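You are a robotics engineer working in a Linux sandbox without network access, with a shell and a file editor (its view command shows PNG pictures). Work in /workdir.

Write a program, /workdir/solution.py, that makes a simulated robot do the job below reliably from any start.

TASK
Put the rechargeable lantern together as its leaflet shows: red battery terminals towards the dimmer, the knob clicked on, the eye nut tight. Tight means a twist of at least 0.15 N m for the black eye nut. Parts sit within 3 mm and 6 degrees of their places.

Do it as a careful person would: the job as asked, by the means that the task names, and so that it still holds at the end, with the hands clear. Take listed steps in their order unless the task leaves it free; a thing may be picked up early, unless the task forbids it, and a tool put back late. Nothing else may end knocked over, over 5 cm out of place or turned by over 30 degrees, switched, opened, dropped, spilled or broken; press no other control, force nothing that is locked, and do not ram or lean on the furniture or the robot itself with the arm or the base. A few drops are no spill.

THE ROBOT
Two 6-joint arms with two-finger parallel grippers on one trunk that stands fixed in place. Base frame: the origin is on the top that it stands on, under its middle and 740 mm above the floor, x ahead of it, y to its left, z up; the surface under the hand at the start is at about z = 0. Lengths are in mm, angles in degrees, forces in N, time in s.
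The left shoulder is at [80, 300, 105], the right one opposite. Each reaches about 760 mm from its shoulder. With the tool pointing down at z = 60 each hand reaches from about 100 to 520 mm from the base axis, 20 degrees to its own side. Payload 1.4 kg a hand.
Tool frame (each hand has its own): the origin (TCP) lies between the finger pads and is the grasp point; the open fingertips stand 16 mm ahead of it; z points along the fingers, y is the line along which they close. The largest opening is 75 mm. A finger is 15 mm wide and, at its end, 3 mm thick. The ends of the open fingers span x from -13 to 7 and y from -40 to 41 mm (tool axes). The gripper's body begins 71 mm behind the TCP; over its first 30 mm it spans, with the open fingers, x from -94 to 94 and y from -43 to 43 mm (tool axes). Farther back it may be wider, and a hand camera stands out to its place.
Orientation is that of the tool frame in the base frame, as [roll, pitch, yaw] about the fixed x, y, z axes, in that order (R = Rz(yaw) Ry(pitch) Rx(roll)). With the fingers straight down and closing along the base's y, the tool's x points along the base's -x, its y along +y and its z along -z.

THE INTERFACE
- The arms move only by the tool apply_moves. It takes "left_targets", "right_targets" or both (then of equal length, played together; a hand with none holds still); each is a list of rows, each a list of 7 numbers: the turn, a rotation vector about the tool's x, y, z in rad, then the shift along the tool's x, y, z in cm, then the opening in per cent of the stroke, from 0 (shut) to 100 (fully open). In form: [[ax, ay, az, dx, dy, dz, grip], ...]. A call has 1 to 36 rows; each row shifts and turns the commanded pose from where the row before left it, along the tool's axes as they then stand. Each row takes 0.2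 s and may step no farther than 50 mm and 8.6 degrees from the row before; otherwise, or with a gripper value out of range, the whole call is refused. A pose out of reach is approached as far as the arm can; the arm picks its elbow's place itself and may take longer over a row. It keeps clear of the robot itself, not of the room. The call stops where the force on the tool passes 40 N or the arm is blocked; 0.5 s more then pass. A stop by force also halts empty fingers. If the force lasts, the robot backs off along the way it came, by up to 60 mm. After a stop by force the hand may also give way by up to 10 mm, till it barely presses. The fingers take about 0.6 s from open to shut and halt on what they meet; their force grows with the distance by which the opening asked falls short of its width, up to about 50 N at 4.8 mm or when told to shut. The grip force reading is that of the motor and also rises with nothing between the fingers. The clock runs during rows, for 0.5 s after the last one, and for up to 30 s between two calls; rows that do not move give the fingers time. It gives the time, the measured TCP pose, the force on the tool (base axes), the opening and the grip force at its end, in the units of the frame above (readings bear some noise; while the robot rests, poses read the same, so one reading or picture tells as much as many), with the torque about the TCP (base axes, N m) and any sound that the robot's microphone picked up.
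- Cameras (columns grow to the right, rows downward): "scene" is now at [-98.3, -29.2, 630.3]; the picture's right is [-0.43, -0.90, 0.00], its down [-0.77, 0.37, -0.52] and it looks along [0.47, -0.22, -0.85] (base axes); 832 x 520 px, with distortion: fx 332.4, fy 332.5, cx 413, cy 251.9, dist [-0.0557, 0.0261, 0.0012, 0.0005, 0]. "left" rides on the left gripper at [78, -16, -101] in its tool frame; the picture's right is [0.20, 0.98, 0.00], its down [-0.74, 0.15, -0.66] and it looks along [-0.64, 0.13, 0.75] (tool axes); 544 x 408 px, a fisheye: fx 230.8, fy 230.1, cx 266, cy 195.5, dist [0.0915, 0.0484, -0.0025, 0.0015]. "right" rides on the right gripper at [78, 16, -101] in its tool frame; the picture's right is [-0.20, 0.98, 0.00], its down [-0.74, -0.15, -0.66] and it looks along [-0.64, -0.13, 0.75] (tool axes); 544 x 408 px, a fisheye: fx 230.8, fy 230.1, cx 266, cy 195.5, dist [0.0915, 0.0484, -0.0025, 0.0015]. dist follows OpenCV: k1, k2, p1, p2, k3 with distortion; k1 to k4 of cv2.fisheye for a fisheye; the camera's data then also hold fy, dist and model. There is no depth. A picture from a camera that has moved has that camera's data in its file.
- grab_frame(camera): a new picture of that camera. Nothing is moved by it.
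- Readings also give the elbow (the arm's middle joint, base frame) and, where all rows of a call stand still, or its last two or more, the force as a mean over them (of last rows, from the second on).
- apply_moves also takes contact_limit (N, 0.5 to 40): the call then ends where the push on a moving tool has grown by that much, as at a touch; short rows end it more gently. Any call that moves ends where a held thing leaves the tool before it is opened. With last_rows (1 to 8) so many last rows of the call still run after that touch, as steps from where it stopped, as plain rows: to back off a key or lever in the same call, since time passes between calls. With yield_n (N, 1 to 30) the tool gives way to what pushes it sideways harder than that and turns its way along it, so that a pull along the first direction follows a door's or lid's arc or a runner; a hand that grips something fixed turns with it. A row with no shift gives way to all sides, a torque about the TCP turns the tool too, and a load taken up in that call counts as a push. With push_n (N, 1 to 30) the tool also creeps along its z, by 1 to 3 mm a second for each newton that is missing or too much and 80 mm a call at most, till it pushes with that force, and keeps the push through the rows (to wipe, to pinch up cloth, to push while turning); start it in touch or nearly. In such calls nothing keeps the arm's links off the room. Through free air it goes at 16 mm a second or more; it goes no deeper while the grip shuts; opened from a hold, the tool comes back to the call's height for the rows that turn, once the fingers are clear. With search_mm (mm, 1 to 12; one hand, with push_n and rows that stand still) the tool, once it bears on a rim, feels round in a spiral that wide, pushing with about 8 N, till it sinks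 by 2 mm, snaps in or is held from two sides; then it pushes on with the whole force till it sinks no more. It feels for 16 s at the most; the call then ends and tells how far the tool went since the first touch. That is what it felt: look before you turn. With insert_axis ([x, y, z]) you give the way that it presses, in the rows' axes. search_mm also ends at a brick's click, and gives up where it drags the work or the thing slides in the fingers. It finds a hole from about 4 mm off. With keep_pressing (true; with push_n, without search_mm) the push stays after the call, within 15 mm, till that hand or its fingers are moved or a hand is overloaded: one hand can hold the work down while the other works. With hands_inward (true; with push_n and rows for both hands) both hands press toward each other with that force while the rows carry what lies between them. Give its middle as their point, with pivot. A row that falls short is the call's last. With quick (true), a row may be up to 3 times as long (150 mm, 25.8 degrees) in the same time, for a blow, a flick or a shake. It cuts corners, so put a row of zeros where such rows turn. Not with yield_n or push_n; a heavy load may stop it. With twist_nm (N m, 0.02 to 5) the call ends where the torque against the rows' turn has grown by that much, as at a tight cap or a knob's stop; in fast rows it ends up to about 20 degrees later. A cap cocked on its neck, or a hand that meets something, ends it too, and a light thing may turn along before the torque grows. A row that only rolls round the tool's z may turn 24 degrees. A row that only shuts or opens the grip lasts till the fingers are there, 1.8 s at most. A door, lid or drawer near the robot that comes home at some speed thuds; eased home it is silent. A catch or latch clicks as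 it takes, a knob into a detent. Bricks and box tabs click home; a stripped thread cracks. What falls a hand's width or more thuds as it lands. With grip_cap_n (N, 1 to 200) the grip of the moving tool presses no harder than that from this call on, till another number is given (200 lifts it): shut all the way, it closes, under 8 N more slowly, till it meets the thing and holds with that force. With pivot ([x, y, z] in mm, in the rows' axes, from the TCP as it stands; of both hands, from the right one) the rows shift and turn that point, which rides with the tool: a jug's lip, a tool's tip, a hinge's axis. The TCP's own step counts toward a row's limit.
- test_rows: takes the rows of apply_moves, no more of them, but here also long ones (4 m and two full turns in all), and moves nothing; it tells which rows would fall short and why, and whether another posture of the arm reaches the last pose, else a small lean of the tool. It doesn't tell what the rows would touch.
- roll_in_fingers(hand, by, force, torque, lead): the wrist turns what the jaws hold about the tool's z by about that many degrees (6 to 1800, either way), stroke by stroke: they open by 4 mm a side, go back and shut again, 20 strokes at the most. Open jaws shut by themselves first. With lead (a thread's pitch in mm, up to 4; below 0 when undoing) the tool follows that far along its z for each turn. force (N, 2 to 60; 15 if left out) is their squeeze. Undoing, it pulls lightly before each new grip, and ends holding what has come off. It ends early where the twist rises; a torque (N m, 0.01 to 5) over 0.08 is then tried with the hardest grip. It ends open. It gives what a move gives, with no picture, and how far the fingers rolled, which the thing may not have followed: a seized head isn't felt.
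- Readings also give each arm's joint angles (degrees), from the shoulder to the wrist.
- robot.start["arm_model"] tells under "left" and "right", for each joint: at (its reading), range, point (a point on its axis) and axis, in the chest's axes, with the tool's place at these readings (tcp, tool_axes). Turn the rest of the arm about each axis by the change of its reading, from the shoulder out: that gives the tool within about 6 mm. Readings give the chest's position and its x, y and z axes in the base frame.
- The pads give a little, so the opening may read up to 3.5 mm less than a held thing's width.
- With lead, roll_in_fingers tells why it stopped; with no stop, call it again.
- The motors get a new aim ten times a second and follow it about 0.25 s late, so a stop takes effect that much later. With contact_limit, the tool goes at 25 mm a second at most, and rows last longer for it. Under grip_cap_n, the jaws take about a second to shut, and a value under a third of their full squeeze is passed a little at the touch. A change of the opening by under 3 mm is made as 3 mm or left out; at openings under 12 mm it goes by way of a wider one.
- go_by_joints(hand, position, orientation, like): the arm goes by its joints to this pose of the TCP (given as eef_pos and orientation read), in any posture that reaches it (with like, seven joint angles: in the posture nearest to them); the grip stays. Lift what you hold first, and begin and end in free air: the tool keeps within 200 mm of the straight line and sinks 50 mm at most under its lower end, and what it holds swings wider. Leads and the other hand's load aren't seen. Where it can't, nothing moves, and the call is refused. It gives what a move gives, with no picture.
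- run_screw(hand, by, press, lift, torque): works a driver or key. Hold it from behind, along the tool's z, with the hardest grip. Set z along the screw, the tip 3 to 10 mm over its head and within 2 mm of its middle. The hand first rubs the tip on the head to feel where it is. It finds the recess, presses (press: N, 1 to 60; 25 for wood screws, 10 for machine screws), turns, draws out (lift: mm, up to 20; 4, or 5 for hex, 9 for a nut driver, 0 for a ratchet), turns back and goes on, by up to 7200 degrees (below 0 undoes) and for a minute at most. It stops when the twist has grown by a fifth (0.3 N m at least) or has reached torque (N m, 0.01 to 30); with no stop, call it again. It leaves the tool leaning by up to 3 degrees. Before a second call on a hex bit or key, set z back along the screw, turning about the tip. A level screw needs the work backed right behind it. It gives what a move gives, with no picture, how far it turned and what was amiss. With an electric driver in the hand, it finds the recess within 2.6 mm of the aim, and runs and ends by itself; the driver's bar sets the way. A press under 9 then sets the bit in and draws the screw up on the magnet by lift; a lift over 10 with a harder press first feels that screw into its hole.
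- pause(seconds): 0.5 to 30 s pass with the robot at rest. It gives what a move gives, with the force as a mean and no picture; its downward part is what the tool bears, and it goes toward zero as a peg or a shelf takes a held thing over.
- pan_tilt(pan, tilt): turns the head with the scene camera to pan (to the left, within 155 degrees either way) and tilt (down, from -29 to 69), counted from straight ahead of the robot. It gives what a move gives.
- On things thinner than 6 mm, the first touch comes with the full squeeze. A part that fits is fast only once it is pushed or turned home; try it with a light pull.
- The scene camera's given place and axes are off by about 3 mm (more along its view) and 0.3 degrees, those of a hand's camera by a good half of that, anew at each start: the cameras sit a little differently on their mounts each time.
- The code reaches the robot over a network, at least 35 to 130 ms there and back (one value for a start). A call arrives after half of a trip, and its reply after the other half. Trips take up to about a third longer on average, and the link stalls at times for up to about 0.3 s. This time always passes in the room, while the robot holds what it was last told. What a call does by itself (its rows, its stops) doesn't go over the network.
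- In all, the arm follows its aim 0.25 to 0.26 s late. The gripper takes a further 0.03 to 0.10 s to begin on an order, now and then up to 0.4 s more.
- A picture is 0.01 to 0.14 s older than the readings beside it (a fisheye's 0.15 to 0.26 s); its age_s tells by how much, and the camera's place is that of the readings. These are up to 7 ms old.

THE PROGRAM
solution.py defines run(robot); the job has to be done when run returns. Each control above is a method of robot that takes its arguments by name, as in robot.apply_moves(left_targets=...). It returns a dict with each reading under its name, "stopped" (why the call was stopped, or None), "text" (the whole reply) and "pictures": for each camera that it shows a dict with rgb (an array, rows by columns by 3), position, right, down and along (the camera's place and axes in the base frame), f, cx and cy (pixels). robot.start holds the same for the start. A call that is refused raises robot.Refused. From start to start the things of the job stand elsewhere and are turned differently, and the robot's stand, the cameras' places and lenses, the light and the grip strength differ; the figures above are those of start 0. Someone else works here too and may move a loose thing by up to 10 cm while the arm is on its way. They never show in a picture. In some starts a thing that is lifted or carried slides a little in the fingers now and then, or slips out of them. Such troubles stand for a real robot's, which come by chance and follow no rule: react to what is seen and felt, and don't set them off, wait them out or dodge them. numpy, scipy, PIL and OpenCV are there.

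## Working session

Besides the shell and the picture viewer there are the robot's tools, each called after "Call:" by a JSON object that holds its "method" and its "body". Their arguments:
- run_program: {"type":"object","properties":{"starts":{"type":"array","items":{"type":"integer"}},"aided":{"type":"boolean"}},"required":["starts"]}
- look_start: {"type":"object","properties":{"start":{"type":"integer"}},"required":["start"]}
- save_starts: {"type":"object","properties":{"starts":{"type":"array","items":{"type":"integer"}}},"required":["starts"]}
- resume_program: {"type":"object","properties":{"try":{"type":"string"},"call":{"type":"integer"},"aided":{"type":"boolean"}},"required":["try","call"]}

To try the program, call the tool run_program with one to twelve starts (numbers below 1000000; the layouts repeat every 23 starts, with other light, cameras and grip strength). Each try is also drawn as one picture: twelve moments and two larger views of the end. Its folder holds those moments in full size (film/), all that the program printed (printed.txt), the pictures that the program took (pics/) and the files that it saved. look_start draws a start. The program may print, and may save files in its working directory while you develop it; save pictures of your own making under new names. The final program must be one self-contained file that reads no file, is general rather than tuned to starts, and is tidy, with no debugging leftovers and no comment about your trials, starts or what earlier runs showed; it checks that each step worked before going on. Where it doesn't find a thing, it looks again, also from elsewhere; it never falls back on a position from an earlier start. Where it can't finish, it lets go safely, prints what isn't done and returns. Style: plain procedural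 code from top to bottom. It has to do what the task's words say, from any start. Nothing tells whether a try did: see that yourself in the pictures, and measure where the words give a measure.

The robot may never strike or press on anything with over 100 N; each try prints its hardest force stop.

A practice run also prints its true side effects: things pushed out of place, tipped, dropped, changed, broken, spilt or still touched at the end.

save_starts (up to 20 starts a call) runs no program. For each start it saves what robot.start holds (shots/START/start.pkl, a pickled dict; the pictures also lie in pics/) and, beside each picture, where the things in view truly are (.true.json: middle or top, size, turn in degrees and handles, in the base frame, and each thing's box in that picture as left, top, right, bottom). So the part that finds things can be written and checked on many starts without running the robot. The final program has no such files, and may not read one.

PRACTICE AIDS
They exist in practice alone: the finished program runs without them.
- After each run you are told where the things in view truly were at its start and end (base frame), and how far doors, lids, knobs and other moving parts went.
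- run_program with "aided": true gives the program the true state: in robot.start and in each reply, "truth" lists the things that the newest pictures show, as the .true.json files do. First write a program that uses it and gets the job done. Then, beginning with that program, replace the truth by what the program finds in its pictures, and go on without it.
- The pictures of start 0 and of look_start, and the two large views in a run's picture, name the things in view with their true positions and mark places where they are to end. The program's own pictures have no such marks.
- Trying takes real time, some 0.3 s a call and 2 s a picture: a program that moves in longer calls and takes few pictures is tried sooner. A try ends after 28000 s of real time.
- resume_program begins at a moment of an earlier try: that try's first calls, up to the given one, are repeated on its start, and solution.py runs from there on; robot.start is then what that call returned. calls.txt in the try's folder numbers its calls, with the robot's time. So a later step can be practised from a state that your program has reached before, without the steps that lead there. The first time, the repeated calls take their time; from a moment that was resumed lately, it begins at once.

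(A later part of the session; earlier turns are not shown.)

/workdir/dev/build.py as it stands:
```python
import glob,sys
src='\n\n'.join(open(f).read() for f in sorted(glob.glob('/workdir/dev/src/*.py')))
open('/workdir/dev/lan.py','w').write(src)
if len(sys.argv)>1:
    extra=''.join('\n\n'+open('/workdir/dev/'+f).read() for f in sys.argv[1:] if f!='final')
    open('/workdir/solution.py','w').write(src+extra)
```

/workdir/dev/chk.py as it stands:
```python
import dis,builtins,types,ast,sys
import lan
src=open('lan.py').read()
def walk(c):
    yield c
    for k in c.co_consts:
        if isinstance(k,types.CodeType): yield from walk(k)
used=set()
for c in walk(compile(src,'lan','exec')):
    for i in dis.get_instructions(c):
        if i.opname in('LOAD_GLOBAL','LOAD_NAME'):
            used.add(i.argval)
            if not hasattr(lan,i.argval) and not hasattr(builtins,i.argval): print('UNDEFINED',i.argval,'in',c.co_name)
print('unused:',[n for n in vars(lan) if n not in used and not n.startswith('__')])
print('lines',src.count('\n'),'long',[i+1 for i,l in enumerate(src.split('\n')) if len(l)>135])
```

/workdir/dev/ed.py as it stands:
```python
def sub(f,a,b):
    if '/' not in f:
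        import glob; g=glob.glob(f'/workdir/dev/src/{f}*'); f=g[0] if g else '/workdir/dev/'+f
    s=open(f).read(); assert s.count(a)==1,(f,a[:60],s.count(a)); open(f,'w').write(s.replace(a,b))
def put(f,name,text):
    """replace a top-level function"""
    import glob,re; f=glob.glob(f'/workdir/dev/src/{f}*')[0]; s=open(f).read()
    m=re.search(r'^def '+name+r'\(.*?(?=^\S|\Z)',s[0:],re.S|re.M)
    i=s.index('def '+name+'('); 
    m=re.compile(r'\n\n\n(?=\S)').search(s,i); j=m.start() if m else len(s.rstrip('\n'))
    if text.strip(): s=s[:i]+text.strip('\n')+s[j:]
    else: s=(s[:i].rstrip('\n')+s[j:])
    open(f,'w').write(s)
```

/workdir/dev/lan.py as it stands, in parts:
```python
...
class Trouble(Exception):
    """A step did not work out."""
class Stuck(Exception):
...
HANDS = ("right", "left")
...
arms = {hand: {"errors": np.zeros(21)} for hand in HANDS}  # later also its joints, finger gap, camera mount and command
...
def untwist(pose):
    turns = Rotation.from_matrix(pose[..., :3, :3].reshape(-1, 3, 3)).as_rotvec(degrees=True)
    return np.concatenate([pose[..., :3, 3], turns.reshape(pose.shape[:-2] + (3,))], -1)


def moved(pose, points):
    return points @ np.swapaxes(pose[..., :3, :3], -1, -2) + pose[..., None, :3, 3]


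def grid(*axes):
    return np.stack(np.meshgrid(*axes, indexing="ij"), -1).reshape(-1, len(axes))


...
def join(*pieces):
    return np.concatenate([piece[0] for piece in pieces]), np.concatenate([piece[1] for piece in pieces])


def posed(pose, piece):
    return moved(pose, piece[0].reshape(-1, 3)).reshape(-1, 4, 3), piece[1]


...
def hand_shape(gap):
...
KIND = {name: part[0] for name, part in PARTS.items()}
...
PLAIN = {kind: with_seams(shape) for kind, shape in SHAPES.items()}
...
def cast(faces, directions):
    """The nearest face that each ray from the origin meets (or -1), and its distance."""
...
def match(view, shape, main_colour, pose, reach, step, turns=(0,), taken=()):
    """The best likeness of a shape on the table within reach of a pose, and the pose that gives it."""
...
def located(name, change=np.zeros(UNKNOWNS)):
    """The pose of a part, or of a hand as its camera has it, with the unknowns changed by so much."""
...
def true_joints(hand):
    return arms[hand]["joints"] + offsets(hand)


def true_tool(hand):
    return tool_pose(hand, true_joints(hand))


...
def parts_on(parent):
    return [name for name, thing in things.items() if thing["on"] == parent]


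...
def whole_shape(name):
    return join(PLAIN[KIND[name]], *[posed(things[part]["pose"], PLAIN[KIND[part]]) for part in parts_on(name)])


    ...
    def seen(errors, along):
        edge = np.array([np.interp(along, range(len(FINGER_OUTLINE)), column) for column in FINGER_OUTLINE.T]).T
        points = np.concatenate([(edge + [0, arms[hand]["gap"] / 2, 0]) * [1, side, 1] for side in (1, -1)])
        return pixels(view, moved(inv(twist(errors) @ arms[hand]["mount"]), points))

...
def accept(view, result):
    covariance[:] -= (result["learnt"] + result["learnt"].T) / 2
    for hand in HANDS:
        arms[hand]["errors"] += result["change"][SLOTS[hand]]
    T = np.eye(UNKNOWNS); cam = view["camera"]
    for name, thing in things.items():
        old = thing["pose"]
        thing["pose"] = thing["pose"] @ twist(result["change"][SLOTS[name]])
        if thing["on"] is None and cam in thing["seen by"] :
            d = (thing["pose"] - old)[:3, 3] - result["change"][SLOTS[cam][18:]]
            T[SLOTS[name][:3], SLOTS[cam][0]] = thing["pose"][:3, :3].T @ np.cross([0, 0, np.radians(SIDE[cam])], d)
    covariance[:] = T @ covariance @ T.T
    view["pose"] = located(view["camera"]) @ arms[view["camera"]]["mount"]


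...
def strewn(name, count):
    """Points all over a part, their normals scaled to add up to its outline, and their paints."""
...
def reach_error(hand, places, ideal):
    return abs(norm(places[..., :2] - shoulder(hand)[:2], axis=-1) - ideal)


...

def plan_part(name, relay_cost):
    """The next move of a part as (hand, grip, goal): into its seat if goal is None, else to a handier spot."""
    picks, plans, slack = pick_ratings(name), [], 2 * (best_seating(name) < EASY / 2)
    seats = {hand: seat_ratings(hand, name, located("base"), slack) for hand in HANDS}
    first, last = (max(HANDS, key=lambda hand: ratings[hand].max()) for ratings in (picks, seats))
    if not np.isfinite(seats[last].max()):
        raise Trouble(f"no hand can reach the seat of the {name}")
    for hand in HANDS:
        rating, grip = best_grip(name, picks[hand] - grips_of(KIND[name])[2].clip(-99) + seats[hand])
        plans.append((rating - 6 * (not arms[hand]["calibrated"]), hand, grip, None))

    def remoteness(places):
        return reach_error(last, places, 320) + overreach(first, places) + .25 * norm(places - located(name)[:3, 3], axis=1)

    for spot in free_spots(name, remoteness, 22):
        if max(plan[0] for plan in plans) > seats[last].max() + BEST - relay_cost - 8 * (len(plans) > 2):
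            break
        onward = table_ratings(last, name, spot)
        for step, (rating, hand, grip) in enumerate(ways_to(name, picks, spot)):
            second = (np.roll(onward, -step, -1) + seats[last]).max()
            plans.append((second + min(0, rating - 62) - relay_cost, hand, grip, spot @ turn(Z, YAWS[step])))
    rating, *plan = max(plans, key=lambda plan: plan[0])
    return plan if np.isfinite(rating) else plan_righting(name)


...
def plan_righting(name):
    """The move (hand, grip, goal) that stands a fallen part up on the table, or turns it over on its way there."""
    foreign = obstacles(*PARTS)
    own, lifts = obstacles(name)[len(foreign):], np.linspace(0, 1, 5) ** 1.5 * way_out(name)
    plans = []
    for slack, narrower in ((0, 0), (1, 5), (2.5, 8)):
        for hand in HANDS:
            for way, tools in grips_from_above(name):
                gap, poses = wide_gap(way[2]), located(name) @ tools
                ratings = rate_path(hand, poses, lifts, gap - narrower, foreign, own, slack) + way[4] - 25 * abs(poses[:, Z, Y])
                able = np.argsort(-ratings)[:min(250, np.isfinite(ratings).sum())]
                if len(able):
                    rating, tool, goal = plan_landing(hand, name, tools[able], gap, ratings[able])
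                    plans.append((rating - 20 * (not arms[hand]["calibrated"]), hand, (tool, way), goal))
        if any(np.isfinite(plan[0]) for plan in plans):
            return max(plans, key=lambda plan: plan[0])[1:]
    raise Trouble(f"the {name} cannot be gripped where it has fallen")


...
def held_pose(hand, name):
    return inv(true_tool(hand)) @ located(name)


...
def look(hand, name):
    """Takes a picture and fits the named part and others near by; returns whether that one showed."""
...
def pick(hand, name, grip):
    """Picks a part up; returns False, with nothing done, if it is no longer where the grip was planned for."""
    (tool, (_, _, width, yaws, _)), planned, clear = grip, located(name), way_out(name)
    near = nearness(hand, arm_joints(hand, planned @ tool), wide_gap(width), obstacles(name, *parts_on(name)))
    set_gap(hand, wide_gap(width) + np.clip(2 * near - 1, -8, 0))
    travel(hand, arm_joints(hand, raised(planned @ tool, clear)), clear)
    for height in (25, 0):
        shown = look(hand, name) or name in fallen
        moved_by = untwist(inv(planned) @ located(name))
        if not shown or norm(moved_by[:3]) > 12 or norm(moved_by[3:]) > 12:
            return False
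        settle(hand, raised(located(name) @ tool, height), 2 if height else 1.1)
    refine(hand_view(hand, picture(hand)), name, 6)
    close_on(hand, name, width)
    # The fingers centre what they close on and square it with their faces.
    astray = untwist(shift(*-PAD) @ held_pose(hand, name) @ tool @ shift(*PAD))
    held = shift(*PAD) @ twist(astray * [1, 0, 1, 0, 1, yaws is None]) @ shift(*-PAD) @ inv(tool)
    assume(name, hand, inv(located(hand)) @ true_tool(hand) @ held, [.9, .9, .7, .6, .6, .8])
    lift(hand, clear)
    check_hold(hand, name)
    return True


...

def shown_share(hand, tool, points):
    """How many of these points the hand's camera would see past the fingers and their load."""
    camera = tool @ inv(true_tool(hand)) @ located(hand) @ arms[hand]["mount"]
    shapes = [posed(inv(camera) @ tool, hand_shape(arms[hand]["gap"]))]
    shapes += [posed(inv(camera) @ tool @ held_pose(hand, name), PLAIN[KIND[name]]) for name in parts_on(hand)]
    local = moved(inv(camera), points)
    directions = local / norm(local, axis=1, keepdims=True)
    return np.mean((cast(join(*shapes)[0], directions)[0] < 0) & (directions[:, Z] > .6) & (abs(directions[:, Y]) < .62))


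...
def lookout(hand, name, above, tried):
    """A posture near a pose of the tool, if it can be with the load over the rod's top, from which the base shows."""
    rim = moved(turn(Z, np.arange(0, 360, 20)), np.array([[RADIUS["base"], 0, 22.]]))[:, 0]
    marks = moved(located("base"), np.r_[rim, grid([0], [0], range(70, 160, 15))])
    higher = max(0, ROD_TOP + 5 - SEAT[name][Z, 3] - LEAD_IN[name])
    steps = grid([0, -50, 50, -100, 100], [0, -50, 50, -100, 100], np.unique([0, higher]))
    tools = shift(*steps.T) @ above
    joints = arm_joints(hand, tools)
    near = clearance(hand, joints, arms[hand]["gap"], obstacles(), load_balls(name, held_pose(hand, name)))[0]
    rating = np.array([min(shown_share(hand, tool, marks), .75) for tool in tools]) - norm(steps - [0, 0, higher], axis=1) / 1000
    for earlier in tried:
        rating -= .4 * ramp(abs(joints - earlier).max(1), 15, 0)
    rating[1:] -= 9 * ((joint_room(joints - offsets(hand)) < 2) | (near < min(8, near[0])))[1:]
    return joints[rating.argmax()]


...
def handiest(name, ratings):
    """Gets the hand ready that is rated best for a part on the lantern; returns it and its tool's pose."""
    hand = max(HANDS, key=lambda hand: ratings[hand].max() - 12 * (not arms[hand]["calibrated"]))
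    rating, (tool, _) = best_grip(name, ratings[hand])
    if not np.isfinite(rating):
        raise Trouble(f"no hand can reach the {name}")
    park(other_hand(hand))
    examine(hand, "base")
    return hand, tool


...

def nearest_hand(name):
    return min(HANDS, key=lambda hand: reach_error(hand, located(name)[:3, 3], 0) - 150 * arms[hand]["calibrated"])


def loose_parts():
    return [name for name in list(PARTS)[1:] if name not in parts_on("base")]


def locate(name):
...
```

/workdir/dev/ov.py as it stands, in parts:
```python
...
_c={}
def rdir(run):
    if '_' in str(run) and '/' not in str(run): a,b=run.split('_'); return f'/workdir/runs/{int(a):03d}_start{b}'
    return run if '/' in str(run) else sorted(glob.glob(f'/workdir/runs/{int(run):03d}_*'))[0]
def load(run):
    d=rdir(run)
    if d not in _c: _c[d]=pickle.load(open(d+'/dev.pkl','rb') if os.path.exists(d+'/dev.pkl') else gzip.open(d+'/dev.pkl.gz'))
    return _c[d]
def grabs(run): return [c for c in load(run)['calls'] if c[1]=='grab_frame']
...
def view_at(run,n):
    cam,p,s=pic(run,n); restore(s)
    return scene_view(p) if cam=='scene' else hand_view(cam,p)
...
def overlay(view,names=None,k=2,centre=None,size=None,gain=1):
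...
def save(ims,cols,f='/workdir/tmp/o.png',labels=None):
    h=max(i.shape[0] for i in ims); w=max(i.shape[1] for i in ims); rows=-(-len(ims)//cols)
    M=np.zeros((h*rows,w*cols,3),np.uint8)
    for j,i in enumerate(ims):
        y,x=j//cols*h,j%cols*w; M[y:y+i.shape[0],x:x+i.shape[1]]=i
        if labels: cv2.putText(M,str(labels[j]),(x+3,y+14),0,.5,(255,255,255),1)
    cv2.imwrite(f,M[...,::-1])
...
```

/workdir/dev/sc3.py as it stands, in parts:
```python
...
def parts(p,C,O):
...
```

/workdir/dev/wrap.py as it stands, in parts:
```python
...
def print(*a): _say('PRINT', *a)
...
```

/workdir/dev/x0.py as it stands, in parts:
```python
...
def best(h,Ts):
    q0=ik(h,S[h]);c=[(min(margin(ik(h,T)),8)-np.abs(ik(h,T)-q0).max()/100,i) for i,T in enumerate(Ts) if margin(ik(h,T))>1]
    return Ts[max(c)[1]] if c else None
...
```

```bash
cd /workdir/dev && cat > e.py <<'EOF'
from ed import *
put('85','shown_share','''def shown_share(hand, tool, name, points):
    """How many of these points of a part the hand's camera would see past the fingers, their load and other parts."""
    camera = tool @ inv(true_tool(hand)) @ located(hand) @ arms[hand]["mount"]
    shapes = [posed(tool, hand_shape(arms[hand]["gap"]))]
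    shapes += [posed(tool @ held_pose(hand, part), PLAIN[KIND[part]]) for part in parts_on(hand)]
    shapes += [posed(located(part), whole_shape(part)) for part in parts_on(None) if part != name]
    local = moved(inv(camera) @ located(name), points)
    directions = local / norm(local, axis=1, keepdims=True)
    free = cast(posed(inv(camera), join(*shapes))[0], directions)[1] > norm(local, axis=1)
    return np.mean(free & (directions[:, Z] > .6) & (abs(directions[:, Y]) < .62))
''')
sub('85','''    marks = moved(located("base"), np.r_[rim, grid([0], [0], range(70, 160, 15))])''','''    marks = np.r_[rim, grid([0], [0], range(70, 160, 15))]''')
sub('85','shown_share(hand, tool, marks), .75) for tool in tools]) - norm(steps - [0, 0, higher], axis=1) / 1000','''shown_share(hand, tool, "base", marks), .75) for tool in tools])
    rating -= norm(steps - [0, 0, higher], axis=1) / 1000''')
EOF
python3 e.py; python3 build.py; cat > e3.py <<'EOF'
from ov import *
import re,ov
for run in ('32_189','32_206','32_191','32_194'):
    log=open(rdir(run)+'/log.txt').read().split('\n'); seen=set()
    for i,l in enumerate(log):
        m=re.match(r'\[ *(\d+)\] +pick\((\w+),([a-z ]+),',l)
        if m and m[3] not in seen:
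            seen.add(m[3])
            ns=[c[0] for c in grabs(run) if c[0]>int(m[1])][:2]; o=[]
            for n in ns:
                view_at(run,n); o.append(shown_share(m[2],true_tool(m[2]),m[3],strewn(m[3],60)[0]))
            print(run,m[3],ns,np.array(o))
    ov._c.clear()
EOF
python3 e3.py; grep -n -B6 -A8 "would meet" /workdir/runs/032_start194/log.txt | cut -c1-260 | head -60
```

```text
32_189 first battery [42, 47] [1. 1.]
32_189 second battery [110, 112] [1. 1.]
32_189 dimmer [226, 229] [1. 1.]
32_189 deck [302, 304] [0.95 0.95]
32_189 knob [397, 399] [1. 1.]
32_189 reflector [443, 447] [1.   0.47]
32_206 first battery [40, 42] [1. 1.]
32_206 second battery [125, 130] [1. 1.]
32_206 dimmer [197, 199] [1. 1.]
32_191 first battery [57, 59] [1. 1.]
32_191 second battery [151, 154] [1. 1.]
32_191 dimmer [267, 271] [1. 1.]
32_191 deck [338, 341] [0.98 0.93]
32_191 knob [422, 424] [1. 1.]
32_191 reflector [506, 509] [1. 1.]
32_191 column [576, 578] [1. 1.]
32_191 globe [625, 627] [0.93 1.  ]
32_191 hood [671, 674] [1. 1.]
32_191 nut [741, 743] [1. 1.]
32_194 base [37, 40] [0.67 0.72]
32_194 first battery [98, 103] [1. 1.]
32_194 second battery [184, 186] [1. 1.]
32_194 dimmer [275, 277] [1. 1.]
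32_194 deck [328, 330] [1.   0.95]
32_194 knob [412, 414] [1. 1.]
32_194 reflector [489, 492] [1. 1.]
32_194 column [526, 529] [1. 1.]
32_194 globe [577, 580] [1. 1.]
32_194 hood [619, 621] [1. 1.]
32_194 nut [657, 659] [1. 1.]
366-[ 233]      glide(right,<289.4,-170.2,52.0,-158>,6){'free': False} -> None err [0.34 1.   0.14] [ 0.08 -0.53 -0.02]
367-[ 234]      glide(right,<289.4,-170.2,42.0,-158>,4){'free': False} -> None err [2.12 1.23 3.52] [ 0.05 -0.86 -0.13]
368-[ 235]      glide(right,<289.4,-170.2,38.0,-158>,4){'free': False} -> None err [2.31 1.19 3.81] [ 0.19 -0.76  0.12]
369-[ 235]     -> <289.4,-170.2,42.2,-158> 
370-[ 236]     glide(right,<289.4,-170.2,39.7,-158>,4){'free': False} -> None err [2.11 1.26 1.96] [ 0.13 -0.71  0.1 ]
371-[ 236]     sink(right,<289.4,-170.2,42.2,-158>,-2.5){'slack': 4} -> True h -0.5
372:[ 239]     !! right hand out of reach, approached as far as the arm can: row 1 (row 1: the arm would meet the robot's body; short by 12.0 mm and 2.0 degrees)
373:[ 241]     !! right hand out of reach, approached as far as the arm can: row 3 (row 3: the arm would meet the robot's body; short by 7.0 mm and 1.0 degrees)
374:[ 243]     !! right hand out of reach, approached as far as the arm can: row 3 (row 3: the arm would meet the robot's body; short by 26.0 mm and 5.0 degrees)
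375-[ 245]     press_home(right,21) -> None z 40.1
376-[ 246]    -> True 
377-[ 247]    check_hold(right,second battery) -> right q0.48 s3 d[-0.34 -0.06  0.55 -0.09 -0.93 -0.71] held [25.16  0.3  27.82] mid [ 296.44 -167.31   20.39] yaw 20 tilt 1.3 TRUE [296.0, -166.0, 21.0] 22.0 0
378-[ 247]    refine(right,base) -> True  q0.97 s1 <320.7,-161.4,-0.1,20>
379-[ 247]   -> <-26.0,3.0,4.5,0> 
380-[ 247]   let_go(right) t=45
381-[ 249]    set_gap(right,55.6) -> None gap 55.3 force 0.1
382-[ 252]  travel(right,[33, -20, 120, 57, 98, 17]) -> None miss [-0.21 -0.07 -0.02 -1.   -0.14 -0.43]
```

```bash
cd /workdir/dev && cat > e.py <<'EOF'
from ed import *
sub('85','''        shown = look(hand, name) or name in fallen
        moved_by = untwist(inv(planned) @ located(name))
        if not shown or norm(moved_by[:3]) > 12 or norm(moved_by[3:]) > 12:
            return False
''','''        if not (look(hand, name) or name in fallen or shown_share(hand, true_tool(hand), name, strewn(name, 60)[0]) < .65):
            arms[hand]["barred"].append(true_joints(hand))
            return False
        moved_by = untwist(inv(planned) @ located(name))
        if norm(moved_by[:3]) > 12 or norm(moved_by[3:]) > 12:
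            return False
''')
put('90','nearest_hand','''def nearest_hand(name):
    """The hand that is at work right over a part, or else the one that reaches it best."""
    def remoteness(hand):
        over = norm((true_tool(hand) - located(name))[:2, 3]) < 60
        return reach_error(hand, located(name)[:3, 3], 0) - arms[hand]["calibrated"] * (900 if over else 150)

    return min(HANDS, key=remoteness)
''')
sub('90','''    for hand in HANDS:
        arms[hand]["barred"].clear()
    shaken = False
''','''    lift_bars()
    shaken = False
''')
sub('60','''def plan_part(name, relay_cost):''','''def lift_bars():
    """Allows again the postures that were barred after a mishap."""
    for hand in HANDS:
        arms[hand]["barred"].clear()


def plan_part(name, relay_cost):''')
sub('60','''        raise Trouble(f"no hand can reach the seat of the {name}")''','''        lift_bars()
        raise Trouble(f"no hand can reach the seat of the {name}")''')
sub('60','''    raise Trouble(f"the {name} cannot be gripped where it has fallen")''','''    lift_bars()
    raise Trouble(f"the {name} cannot be gripped where it is")''')
sub('85','''        raise Trouble(f"no hand can reach the {name}")''','''        lift_bars()
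        raise Trouble(f"no hand can reach the {name}")''')
EOF
python3 e.py; python3 build.py; python3 chk.py; ./mis 32 | cut -c1-200 | head -120
```

```text
unused: ['run']
lines 2494 long []
== 032_start189 layout 5
[ 157] PRINT Trying again: something is in the right hand's way.
[ 612] PRINT Stopped, as there were too many mishaps. Not done: reflector, column, globe, hood, nut.
== 032_start190 layout 6
[ 100]   !! the right forearm leant on something, up to 4 N
[ 102]   !! the right forearm leant on something, up to 5 N
[ 353] PRINT Trying again: the dimmer does not go into its seat.
[ 441]     !! stopped in row 32 (right hand): the held thing left the tool; the commanded pose is now the measured one
[ 457] PRINT Trying again: the deck cannot be gripped where it has fallen.
[ 482]   !! stopped in row 11 (right hand): the held thing left the tool; the commanded pose is now the measured one
== 032_start191 layout 7
== 032_start192 layout 8
[  50]   !! stopped in row 10 (right hand): the held thing left the tool; the commanded pose is now the measured one
[ 143]   !! stopped in row 6 (right hand): the held thing left the tool; the commanded pose is now the measured one
[ 213] PRINT Trying again: the second battery does not sit right.
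[ 510]   !! stopped in row 11 (right hand): the held thing left the tool; the commanded pose is now the measured one
== 032_start193 layout 9
== 032_start194 layout 10
[ 239]     !! right hand out of reach, approached as far as the arm can: row 1 (row 1: the arm would meet the robot's body; short by 12.0 mm and 2.0 d
[ 241]     !! right hand out of reach, approached as far as the arm can: row 3 (row 3: the arm would meet the robot's body; short by 7.0 mm and 1.0 de
[ 243]     !! right hand out of reach, approached as far as the arm can: row 3 (row 3: the arm would meet the robot's body; short by 26.0 mm and 5.0 d
== 032_start197 layout 13
[ 228] PRINT Trying again: something is in the right hand's way.
[ 267] PRINT Trying again: something is in the right hand's way.
== 032_start198 layout 14
== 032_start201 layout 17
[  72]   !! stopped in row 9 (right hand): the held thing left the tool; the commanded pose is now the measured one
== 032_start203 layout 19
[  94]   !! stopped in row 7 (left hand): the held thing left the tool; the commanded pose is now the measured one
[ 125]   !! stopped in row 10 (left hand): the held thing left the tool; the commanded pose is now the measured one
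[ 399] PRINT Trying again: the first battery does not go into its seat.
== 032_start205 layout 21
[ 175]     !! right hand out of reach, approached as far as the arm can: row 1 (row 1: the arm would meet the robot's body; short by 10.0 mm and 2.0 d
[ 177]     !! right hand out of reach, approached as far as the arm can: row 2 (row 2: the arm would meet the robot's body; short by 6.0 mm and 1.0 de
[ 179]     !! right hand out of reach, approached as far as the arm can: row 2 (row 2: the arm would meet the robot's body; short by 4.0 mm and 1.0 de
[ 181]     !! right hand out of reach, approached as far as the arm can: row 2 (row 2: the arm would meet the robot's body; short by 19.0 mm and 4.0 d
== 032_start206 layout 22
[ 466] PRINT Stopped, as there were too many mishaps. Not done: dimmer, deck, knob, reflector, column, globe, hood, nut.
032_start189 seen 10 worst mm 400.2 deg 1 {'reflector': array([143.4,   0. ]), 'column': array([115.9,   0. ]), 'globe': array([249.1,   0. ]), 'hood': array([249.7,   0. ]), 'nut': array([400.2,   0.
032_start190 seen 10 worst mm 1.5 deg 1 {}
032_start191 seen 10 worst mm 1.2 deg 2 {}
032_start192 seen 10 worst mm 2.3 deg 1 {}
032_start193 seen 10 worst mm 2.3 deg 2 {}
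032_start194 seen 10 worst mm 1.5 deg 1 {}
032_start197 seen 10 worst mm 1.7 deg 2 {}
032_start198 seen 10 worst mm 1.5 deg 3 {}
032_start201 seen 10 worst mm 1.1 deg 2 {}
032_start203 seen 10 worst mm 1.1 deg 2 {}
032_start205 seen 10 worst mm 1.5 deg 1 {}
032_start206 seen 10 worst mm 360.7 deg 177 {'dimmer': array([217.1,  40. ]), 'deck': array([157.6, 177. ]), 'knob': array([131.7,   0. ]), 'reflector': array([336.1,   0. ]), 'column': array([360.7, 
```

```bash
cd /workdir/dev && SKIP=XXX W=230 ./lg 32_189 125 165; echo; SKIP=XXX W=230 ./lg 32_197 205 275 | grep -v "sight(\|-> True $"
```

```text
[ 126] set_gap(left,55.7) gap 55.2 force 0.1
[ 127] -> False 
[ 127] place_part(second battery)
[ 127] locate(second battery)
[ 127] park(right)
[ 127] examine(left,second battery)
[ 129] travel(left,[77, -3, 114, 69, 90, 2]) miss [-0.12 -0.44 0.32 -0.26 -0.25 -0.45]
[ 129] look(left,second battery)
[ 130] sight(left,second battery) -> True m0.71 q0.82 s3 <100.1,100.6,-0.0,80>
[ 130] sight(left,deck) -> True m0.99 q0.93 s4 <162.3,-22.1,-0.0,-20>
[ 130] sight(left,dimmer) -> True m0.61 q0.71 s9 <148.2,149.1,-0.0,151>
[ 130] sight(left,knob) -> True m0.94 q0.90 s5 <0.3,95.8,-0.0,-0>
[ 130] -> True 
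[ 130] -> True errors [-2.06 1.3 -0.73 -0.29 -1.08 -0.31] [-3.3 0.5 0.3 -0.3 0.2 -0.2 -5.3 -6.6 0. ]
[ 130] plan_part(second battery,24)
[ 130] -> (right,(<-6.4,0.0,37.0,180>,(21,0,50,(0,180),-2)),None) tilt -50/0
[ 130] park(left)
[ 133] travel(left,[-130, 10, 70, 80, 90, 0]) miss [-0.11 0.28 -0.41 0.05 0.28 0.68]
[ 133] pick(right,second battery,(<-6.4,0.0,37.0,180>,(21,0,50,(0,180),-2)))
[ 134] set_gap(right,63.0) gap 63.5 force 0.1
[ 137] travel(right,[83, -3, 128, 6, 92, 1],55) miss [ 0.55 0.15 -0.06 -0.63 -0.18 -0.13]
[ 137] look(right,second battery)
[ 138] sight(right,second battery) -> True m0.78 q0.69 s7 <94.5,114.8,-0.0,80>
[ 138] sight(right,dimmer) -> True m0.48 q0.68 s2 <143.5,160.6,-0.0,151>
[ 138] sight(right,knob) -> False m0.37 q0.33 s1 <0.0,96.5,-0.0,-0>
[ 138] -> True 
[ 138] -> False 
[ 138] -> False 
[ 138] place_part(second battery)
[ 138] locate(second battery)
[ 138] park(right)
[ 141] travel(right,[-100, 10, 70, 80, 90, 0]) miss [-0.43 -0.65 0.46 -0.19 -0.1 0.61]
[ 141] examine(left,second battery)
[ 144] travel(left,[60, -18, 126, 72, 90, 75]) miss [-0.31 0.2 -0.05 0.03 -0.4 -0.7 ]
[ 144] look(left,second battery)
[ 145] sight(left,second battery) -> True m0.72 q0.78 s26 <97.1,107.2,-0.0,80>
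[ 145] sight(left,deck) -> True m0.94 q0.95 s7 <160.1,-17.9,0.0,-20>
[ 145] sight(left,dimmer) -> True m0.72 q0.89 s2 <147.2,153.3,-0.0,151>
[ 145] -> True 
[ 145] -> True errors [-1.18 1.08 -0.59 -0.3 -0.92 -0.18] [-3.3 0.7 0.3 -0.2 0.1 -0.1 -5.3 -1.4 0. ]
[ 145] plan_part(second battery,24)
[ 145] -> (right,(<-6.4,0.0,37.0,180>,(21,0,50,(0,180),-2)),None) tilt -50/0
[ 145] park(left)
[ 148] travel(left,[-130, 10, 70, 80, 90, 0]) miss [ 0.4 -0.16 0.21 -0.38 -0.14 0.99]
[ 148] pick(right,second battery,(<-6.4,0.0,37.0,180>,(21,0,50,(0,180),-2)))
[ 149] set_gap(right,63.0) gap 63.5 force 0.0
[ 152] travel(right,[84, -1, 126, 6, 94, 3],55) miss [ 0.71 0.45 -0.61 0.31 0.52 0.58]
[ 152] look(right,second battery)
[ 153] sight(right,second battery) -> True m0.80 q0.72 s8 <98.2,106.9,0.0,79>
[ 153] sight(right,dimmer) -> True m0.50 q0.72 s5 <147.1,153.7,-0.0,151>
[ 153] sight(right,knob) -> True m0.48 q0.73 s0 <-1.7,104.1,-0.0,-0>
[ 153] -> True 
[ 154] settle(right,<97.0,100.4,62.0,-101>,2) err [0.12 1.63 0.82] [-0.04 0.29 0.14]
[ 154] look(right,second battery)
[ 155] sight(right,second battery) -> True m0.76 q0.80 s2 <98.1,106.8,-0.0,79>
[ 155] sight(right,dimmer) -> True m0.35 q0.72 s0 <147.0,153.8,-0.0,151>
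[ 155] sight(right,knob) -> False m0.11 <-1.8,103.9,-0.0,-0>
[ 155] -> True 
[ 157] TROUBLE in settle something is in the right hand's way
[ 157] TROUBLE in pick something is in the right hand's way
[ 157] TROUBLE in place_part something is in the right hand's way
[ 157] PRINT Trying again: something is in the right hand's way.
[ 157] recover()
[ 158] back_off(right)
[ 160] back_off(left)
[ 161] place_part(second battery)
[ 161] locate(second battery)
[ 161] park(right)
[ 165] travel(right,[-100, 10, 70, 80, 90, 0]) miss [-0.45 0.46 1.38 -1.37 -0.41 -0.29]
[ 165] examine(left,second battery)

[ 205] set_gap(right,43.0) gap 43.4 force 0.0
[ 208] travel(right,[61, 35, 71, 78, 135, 95],55) miss [ 0.04 -0.43 -0.16 0.16 -0.28 0.13]
[ 208] look(right,dimmer)
[ 209] refine(right,first battery) -> True q0.67 s2 d[ 0.05 -0.06 -0.51 -0.03 -0. 0.01] [25.79 2.72 3.58] tilt [ 0.66 -0.01]
[ 209] refine(right,second battery) -> True q0.79 s1 d[ 0.01 -0.05 -0.07 -0.08 -0.06 0.12] [-26.93 2.71 5.17] tilt [ 0.94 -0.18]
[ 211] settle(right,<348.0,19.6,58.7,147>,2) err [-0.08 -1.22 -1.36] [ 0.38 -0.08 -0.23]
[ 211] look(right,dimmer)
[ 212] refine(right,first battery) -> True q0.70 s1 d[-0.03 -0.02 0.14 -0.01 0. 0. ] [25.79 2.73 3.61] tilt [0.67 0.01]
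[ 212] refine(right,second battery) -> True q0.65 s0 d[-0. -0.05 -0.03 -0.12 0.03 0.02] [-26.91 2.73 5.07] tilt [ 0.98 -0.05]
[ 216] settle(right,<347.9,19.7,33.7,147>,1.1) err [ 0. -1.56 -0.35] [ 0.26 -0.01 -0.03]
[ 217] refine(right,dimmer,6) -> True q0.69 s1 <352.7,16.6,0.0,57>
[ 218] set_gap(right,0){'grip_cap_n': 35} gap 29.1 force 32.8
[ 220] check_hold(right,dimmer) -> right q0.83 s5 d[-0.33 0.77 0.23 0.88 0.27 -0.22] held [19.97 -0.33 25.61] mid [351.67 15.95 80.26] yaw 57 tilt 1.1 TRUE [348.0, 17.0, 79.0] -123.0 1
[ 220] mount(right,dimmer)
[ 220] seat(right,dimmer)
[ 220] approach_seat(right,dimmer)
[ 222] travel(right,[17, -34, 120, 57, 61, -33]) miss [-0.39 -0.1 -1.01 0.46 -0.52 -0.11]
[ 223] check_hold(right,dimmer) -> right q0.82 s1 d[-0.06 -0.31 -0.07 -0.31 0.19 0.25] held [19.81 -0.39 25.88] mid [ 272.64 -174.35 196.22] yaw 150 tilt 1.0 TRUE [268.0, -175.0, 197.0] -30.0 2
[ 223] look(right,base)
[ 224] refine(right,first battery) -> True q0.78 s2 d[ 0.08 0.03 0.1 -0.05 -0.13 -0.09] [25.87 2.73 3.71] tilt [0.55 0.05]
[ 224] refine(right,second battery) -> True q0.79 s1 d[ 0.03 0.04 0.07 -0.05 -0.01 -0.04] [-26.86 2.79 5.16] tilt [ 0.97 -0. ]
[ 226] travel(right,[13, -22, 140, 28, 58, -36],45) miss [ 0.31 -0.36 0.02 0.44 0.56 0.07]
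[ 226] -> 180.0 
[ 226] line_up(right,dimmer,180.0)
[ 228] TROUBLE in settle something is in the right hand's way
[ 228] TROUBLE in line_up something is in the right hand's way
[ 228] TROUBLE in seat something is in the right hand's way
[ 228] TROUBLE in mount something is in the right hand's way
[ 228] TROUBLE in place_part something is in the right hand's way
[ 228] PRINT Trying again: something is in the right hand's way.
[ 228] recover()
[ 229] back_off(right)
[ 230] plan_rest(right,dimmer)
[ 230] -> <360.0,-480.0,0.0,0> lean 0
[ 230] put_down(right,dimmer,<360.0,-480.0,0.0,0>)
[ 233] travel(right,[-17, 3, 116, 45, 133, 67],55) miss [-0.27 0.5 -0.06 -0.52 0.6 -0.5 ]
[ 234] check_hold(right,dimmer) -> right q0.87 s2 d[ 0.02 0.26 0.07 0.51 0.03 -0.23] held [19.98 -0.34 25.61] mid [ 360.19 -483.86 80.8 ] yaw -0 tilt 0.5 TRUE [361.0, -480.0, 81.0] 180.0 0
[ 235] settle(right,<360.1,-475.4,38.2,90>,1.5) err [ 0.17 0.15 -0.75] [0.21 0.17 0.02]
[ 236] glide(right,<360.1,-475.4,30.2,90>,4){'free': False} err [-0.48 0.01 1.8 ] [ 0.07 -0.2 0.08]
[ 236] sink(right,<360.1,-475.4,32.2,90>,-2) -> True h -0.2
[ 236] let_go(right)
[ 238] set_gap(right,35.6) gap 35.3 force 0.1
[ 240] back_off(left)
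[ 241] place_part(dimmer)
[ 241] locate(dimmer)
[ 241] park(left)
[ 241] examine(right,dimmer)
[ 243] travel(right,[-41, 9, 89, 81, 90, 109]) miss [ 0.16 0.6 -0.41 0.51 0.36 -0.12]
[ 243] look(right,dimmer)
[ 244] -> True errors [-0.21 0.28 0.53 2.97 -0.04 2.1 ] [ 0.8 1.3 -1.7 -0.1 -0.1 -0.1 14.5 -1.5 0. ]
[ 244] plan_part(dimmer,10)
[ 244] -> (right,(<0.0,7.0,32.3,90>,(17,0,30,(90,270),0)),None) tilt -55/0
[ 244] park(left)
[ 244] pick(right,dimmer,(<0.0,7.0,32.3,90>,(17,0,30,(90,270),0)))
[ 245] set_gap(right,43.0) gap 43.1 force 0.0
[ 247] travel(right,[-12, 2, 120, 40, 143, 68],55) miss [ 0.11 -0.05 -0.1 0.25 -0.14 0.53]
[ 247] look(right,dimmer)
[ 252] settle(right,<359.8,-472.9,57.3,91>,2) err [-1.51 0.17 0.34] [ 0.24 0.02 -0.27]
[ 252] look(right,dimmer)
[ 254] settle(right,<359.9,-472.8,32.3,91>,1.1) err [ 0.68 -0.45 0.56] [ 0.16 -0.04 -0.12]
[ 255] refine(right,dimmer,6) -> True q0.74 s2 <359.9,-479.6,-0.0,0>
[ 256] set_gap(right,0){'grip_cap_n': 35} gap 29.4 force 33.2
[ 258] check_hold(right,dimmer) -> right q0.79 s4 d[ 0.02 1.06 0.59 0.53 -0.11 0.02] held [22.69 0.02 22.18] mid [ 362.25 -478.52 82.11] yaw 1 tilt 0.9 TRUE [362.0, -476.0, 81.0] -179.0 1
[ 258] mount(right,dimmer)
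[ 258] seat(right,dimmer)
[ 258] approach_seat(right,dimmer)
[ 261] travel(right,[-15, -45, 125, 80, 37, -65]) miss [-1.18 0.09 -0.93 2.2 -0.13 -1.72]
[ 262] check_hold(right,dimmer) -> right q0.82 s3 d[ 0.12 0.6 0.21 0.48 -0.16 0.21] held [22.86 0.13 21.56] mid [ 218.49 -226.12 193.29] yaw 150 tilt 0.8 TRUE [214.0, -225.0, 194.0] -30.0 2
[ 262] look(right,base)
[ 263] refine(right,first battery) -> True q0.64 s1 d[ 0.04 -0.06 -0.06 -0.09 -0.01 -0.05] [25.9 2.65 3.65] tilt [0.52 0.13]
[ 263] refine(right,second battery) -> True q0.88 s1 d[ 0.06 -0.04 -0.01 -0.08 0. -0.05] [-26.81 2.73 5.14] tilt [0.97 0.07]
[ 265] travel(right,[8, -27, 149, 16, 49, -35],45) miss [0.4 0.56 0.29 0.31 0.4 0.87]
[ 265] -> 180.0 
[ 265] line_up(right,dimmer,180.0)
[ 267] TROUBLE in settle something is in the right hand's way
[ 267] TROUBLE in line_up something is in the right hand's way
[ 267] TROUBLE in seat something is in the right hand's way
[ 267] TROUBLE in mount something is in the right hand's way
[ 267] TROUBLE in place_part something is in the right hand's way
[ 267] PRINT Trying again: something is in the right hand's way.
[ 267] recover()
[ 268] back_off(right)
[ 269] plan_rest(right,dimmer)
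[ 269] -> <360.0,-480.0,0.0,0> lean 0
[ 269] put_down(right,dimmer,<360.0,-480.0,0.0,0>)
[ 273] travel(right,[-12, 3, 120, 41, 144, 70],55) miss [0.21 0.49 0.81 0.23 1.13 0.5 ]
[ 274] check_hold(right,dimmer) -> right q0.87 s2 d[ 0.05 0.4 -0.08 0.49 -0.03 0.13] held [23.16 0.23 21.33] mid [ 355.21 -480.27 77.67] yaw -0 tilt 1.3 TRUE [356.0, -477.0, 77.0] 180.0 2
```

```bash
cd /workdir/dev && cat > e3.py <<'EOF'
from ov import *
for run,ns in (('32_189',(154,156,157)),('32_197',(226,227,228,266,267))):
    for n,k,kw,c in load(run)['calls']:
        if n in ns: print(run,n,k,[l for l in c['text'].split('\n') if l.startswith('right') and ('pos' in l or 'force' in l or 'joint' in l or 'torque' in l) or ':' not in l], np.sum(kw['right_targets'],0)[3:6]*10)
ims=[overlay(view_at('32_189',n),None,1) for n in (153,155)]+[overlay(view_at('32_197',n),None,1) for n in (224,263)]
save(ims,2)
EOF
python3 e3.py; SKIP=XXX W=200 ./lg 32_189 85 112 | grep -v "True $"
```

```text
32_189 154 apply_moves ['right_eef_pos: [109.2, 97.7, 59.2]', 'right_ft_force: [0.9, 0.3, 2.2]', 'right_torque: [-0.06, 0.04, -0.05]', 'right_grasp_force: 0.1', 'right_joint angles: [83.6, 1.8, 0.0, 129.2, 1.4, 92.6, 4.6]', "right joints allow a turn about the tool's z of: [10.0, -80.0]"] [18.39 -6.16 19.18]
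32_189 156 apply_moves ['right_eef_pos: [106.9, 96.8, 43.8]', 'right_ft_force: [1.8, -2.7, 13.3]', 'right_torque: [-1.65, 0.61, 0.39]', 'right_grasp_force: 0.0', 'right_joint angles: [83.8, 3.3, 0.0, 131.9, -3.2, 92.5, 4.4]', "right joints allow a turn about the tool's z of: [0.0, -60.0]"] [19.84  3.29 16.09]
32_189 157 apply_moves ['right_eef_pos: [106.2, 97.0, 44.1]', 'right_ft_force: [1.7, -3.6, 18.6]', 'right_torque: [-2.47, 0.95, 0.58]', 'right_grasp_force: 0.2', 'right_joint angles: [83.9, 3.1, 0.0, 132.2, -3.7, 92.2, 4.2]', "right joints allow a turn about the tool's z of: [0.0, -40.0]"] [ 9.71 -0.57  3.52]
32_197 226 apply_moves ['right_eef_pos: [316.8, -173.6, 91.1]', 'right_ft_force: [-0.5, -0.2, 0.3]', 'right_torque: [-0.08, 0.01, -0.01]', 'right_grasp_force: 33.2', 'right_joint angles: [13.7, -22.9, 0.0, 139.1, 25.5, 59.1, -38.3]', "right joints allow a turn about the tool's z of: [170.0, -80.0]"] [ 74.97 -32.78 101.23]
32_197 227 apply_moves ['right_eef_pos: [324.3, -170.9, 69.5]', 'right_ft_force: [0.3, 1.2, 3.2]', 'right_torque: [-0.09, 0.07, -0.05]', 'right_grasp_force: 32.2', 'right_joint angles: [13.1, -20.4, 0.0, 144.0, 16.2, 57.6, -38.6]', "right joints allow a turn about the tool's z of: [170.0, -80.0]"] [22.4  -1.68 18.89]
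32_197 228 apply_moves ['right_eef_pos: [323.8, -169.5, 69.2]', 'right_ft_force: [1.1, 0.2, 5.1]', 'right_torque: [-0.21, 0.08, 0.01]', 'right_grasp_force: 32.4', 'right_joint angles: [13.6, -20.5, 0.0, 144.2, 15.9, 57.9, -38.4]', "right joints allow a turn about the tool's z of: [170.0, -80.0]"] [8.92 6.27 1.43]
32_197 266 apply_moves ['right_eef_pos: [328.0, -168.3, 80.5]', 'right_ft_force: [-1.2, 0.1, 5.3]', 'right_torque: [-0.18, 0.06, -0.06]', 'right_grasp_force: 33.0', 'right_joint angles: [8.4, -25.2, 0.0, 152.5, 1.7, 48.1, -37.1]', "right joints allow a turn about the tool's z of: [170.0, -80.0]"] [19.38 -2.17 12.21]
32_197 267 apply_moves ['right_eef_pos: [331.0, -167.4, 80.1]', 'right_ft_force: [-1.5, 0.9, 7.7]', 'right_torque: [-0.31, 0.11, -0.02]', 'right_grasp_force: 33.1', 'right_joint angles: [8.4, -24.9, 0.0, 153.2, -0.6, 48.0, -37.7]', "right joints allow a turn about the tool's z of: [170.0, -80.0]"] [16.57  4.59 -0.4 ]
[ 87] travel(right,[-100, 10, 70, 80, 90, 0]) miss [-0.61 -0.59 0.21 0.19 0.3 -0.52]
[ 87] examine(left,second battery)
[ 91] travel(left,[142, -11, 120, 70, 90, -83]) miss [ 0.5 0.26 0.42 0. -0.01 0.31]
[ 91] look(left,second battery)
[ 92] sight(left,second battery) -> True m0.73 q0.75 s50 q0.76 s37 <-22.9,98.3,0.0,153>
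[ 92] sight(left,knob) -> False m0.01 <-4.4,107.3,0.0,0>
[ 95] travel(left,[130, -33, 127, 66, 106, 37]) miss [-0.43 -1.2 0.08 0.17 -0.01 -0.4 ]
[ 95] look(left,second battery)
[ 96] sight(left,second battery) -> True m0.46 q0.76 s38 q0.80 s35 q0.81 s15 <-45.9,106.6,0.0,161>
[ 96] sight(left,dimmer) -> True m0.67 q0.93 s1 <169.6,172.9,0.0,160>
[ 96] sight(left,knob) -> True m0.88 q0.88 s1 <24.2,100.7,0.0,0>
[ 98] travel(left,[92, -27, 126, 77, 79, 107]) miss [-0.04 0.89 0.04 -0.38 0.17 0.1 ]
[ 98] look(left,second battery)
[ 99] sight(left,second battery) -> True m0.67 q0.97 s18 <-53.9,115.8,0.0,159>
[ 99] sight(left,knob) -> True m0.86 q0.83 s2 <17.4,108.9,0.0,-0>
[ 101] travel(left,[163, -13, 120, 83, 129, 107]) miss [-0.07 0.42 -0.52 0.47 -0.12 0.07]
[ 101] look(left,second battery)
[ 102] sight(left,second battery) -> True m0.65 q0.85 s24 <-72.2,113.0,0.0,155>
[ 102] sight(left,knob) -> True m0.84 q0.86 s3 <-0.8,100.3,0.0,-0>
[ 104] travel(left,[160, 10, 103, 84, 109, -47]) miss [ 0.09 0.38 -0.2 0.14 0.34 0.31]
[ 104] look(left,second battery)
[ 105] sight(left,second battery) -> True m0.70 q0.94 s48 q0.93 s50 q0.72 s0 <-70.5,118.4,0.0,154>
[ 105] sight(left,knob) -> True m0.94 q0.88 s0 <-0.8,100.2,0.0,-0>
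[ 105] -> True errors [-1.14 1.96 -0.8 -0.25 -0.9 -0.36] [-3.3 0.7 0.2 -0.3 0.1 -0.1 -5.1 -2.2 0. ]
[ 105] plan_part(second battery,10)
[ 105] -> (left,(<1.5,-0.0,38.6,-0>,(21,0,50,(0,180),-2)),<100.0,100.0,0.0,80>) tilt -20/0
[ 105] park(right)
[ 105] pick(left,second battery,(<1.5,-0.0,38.6,-0>,(21,0,50,(0,180),-2)))
[ 106] set_gap(left,63.0) gap 63.0 force 0.1
[ 109] travel(left,[129, -9, 119, 75, 109, 103],55) miss [ 0.4 -0.41 0.51 0.22 0.04 0.21]
[ 109] look(left,second battery)
[ 110] sight(left,second battery) -> True m0.73 q0.83 s3 <-73.1,116.3,0.0,153>
[ 110] sight(left,knob) -> True m0.91 q0.88 s1 <-1.5,100.0,0.0,-0>
[ 111] settle(left,<-74.3,116.1,63.6,153>,2) err [-0.84 -0.86 0.7 ] [0.23 0.22 0.14]
[ 111] look(left,second battery)
[ 112] sight(left,second battery) -> True m0.79 q0.85 s3 <-72.8,115.2,0.0,154>
[ 112] sight(left,knob) -> True m0.82 q0.88 s1 <-1.4,99.6,-0.0,-0>
```

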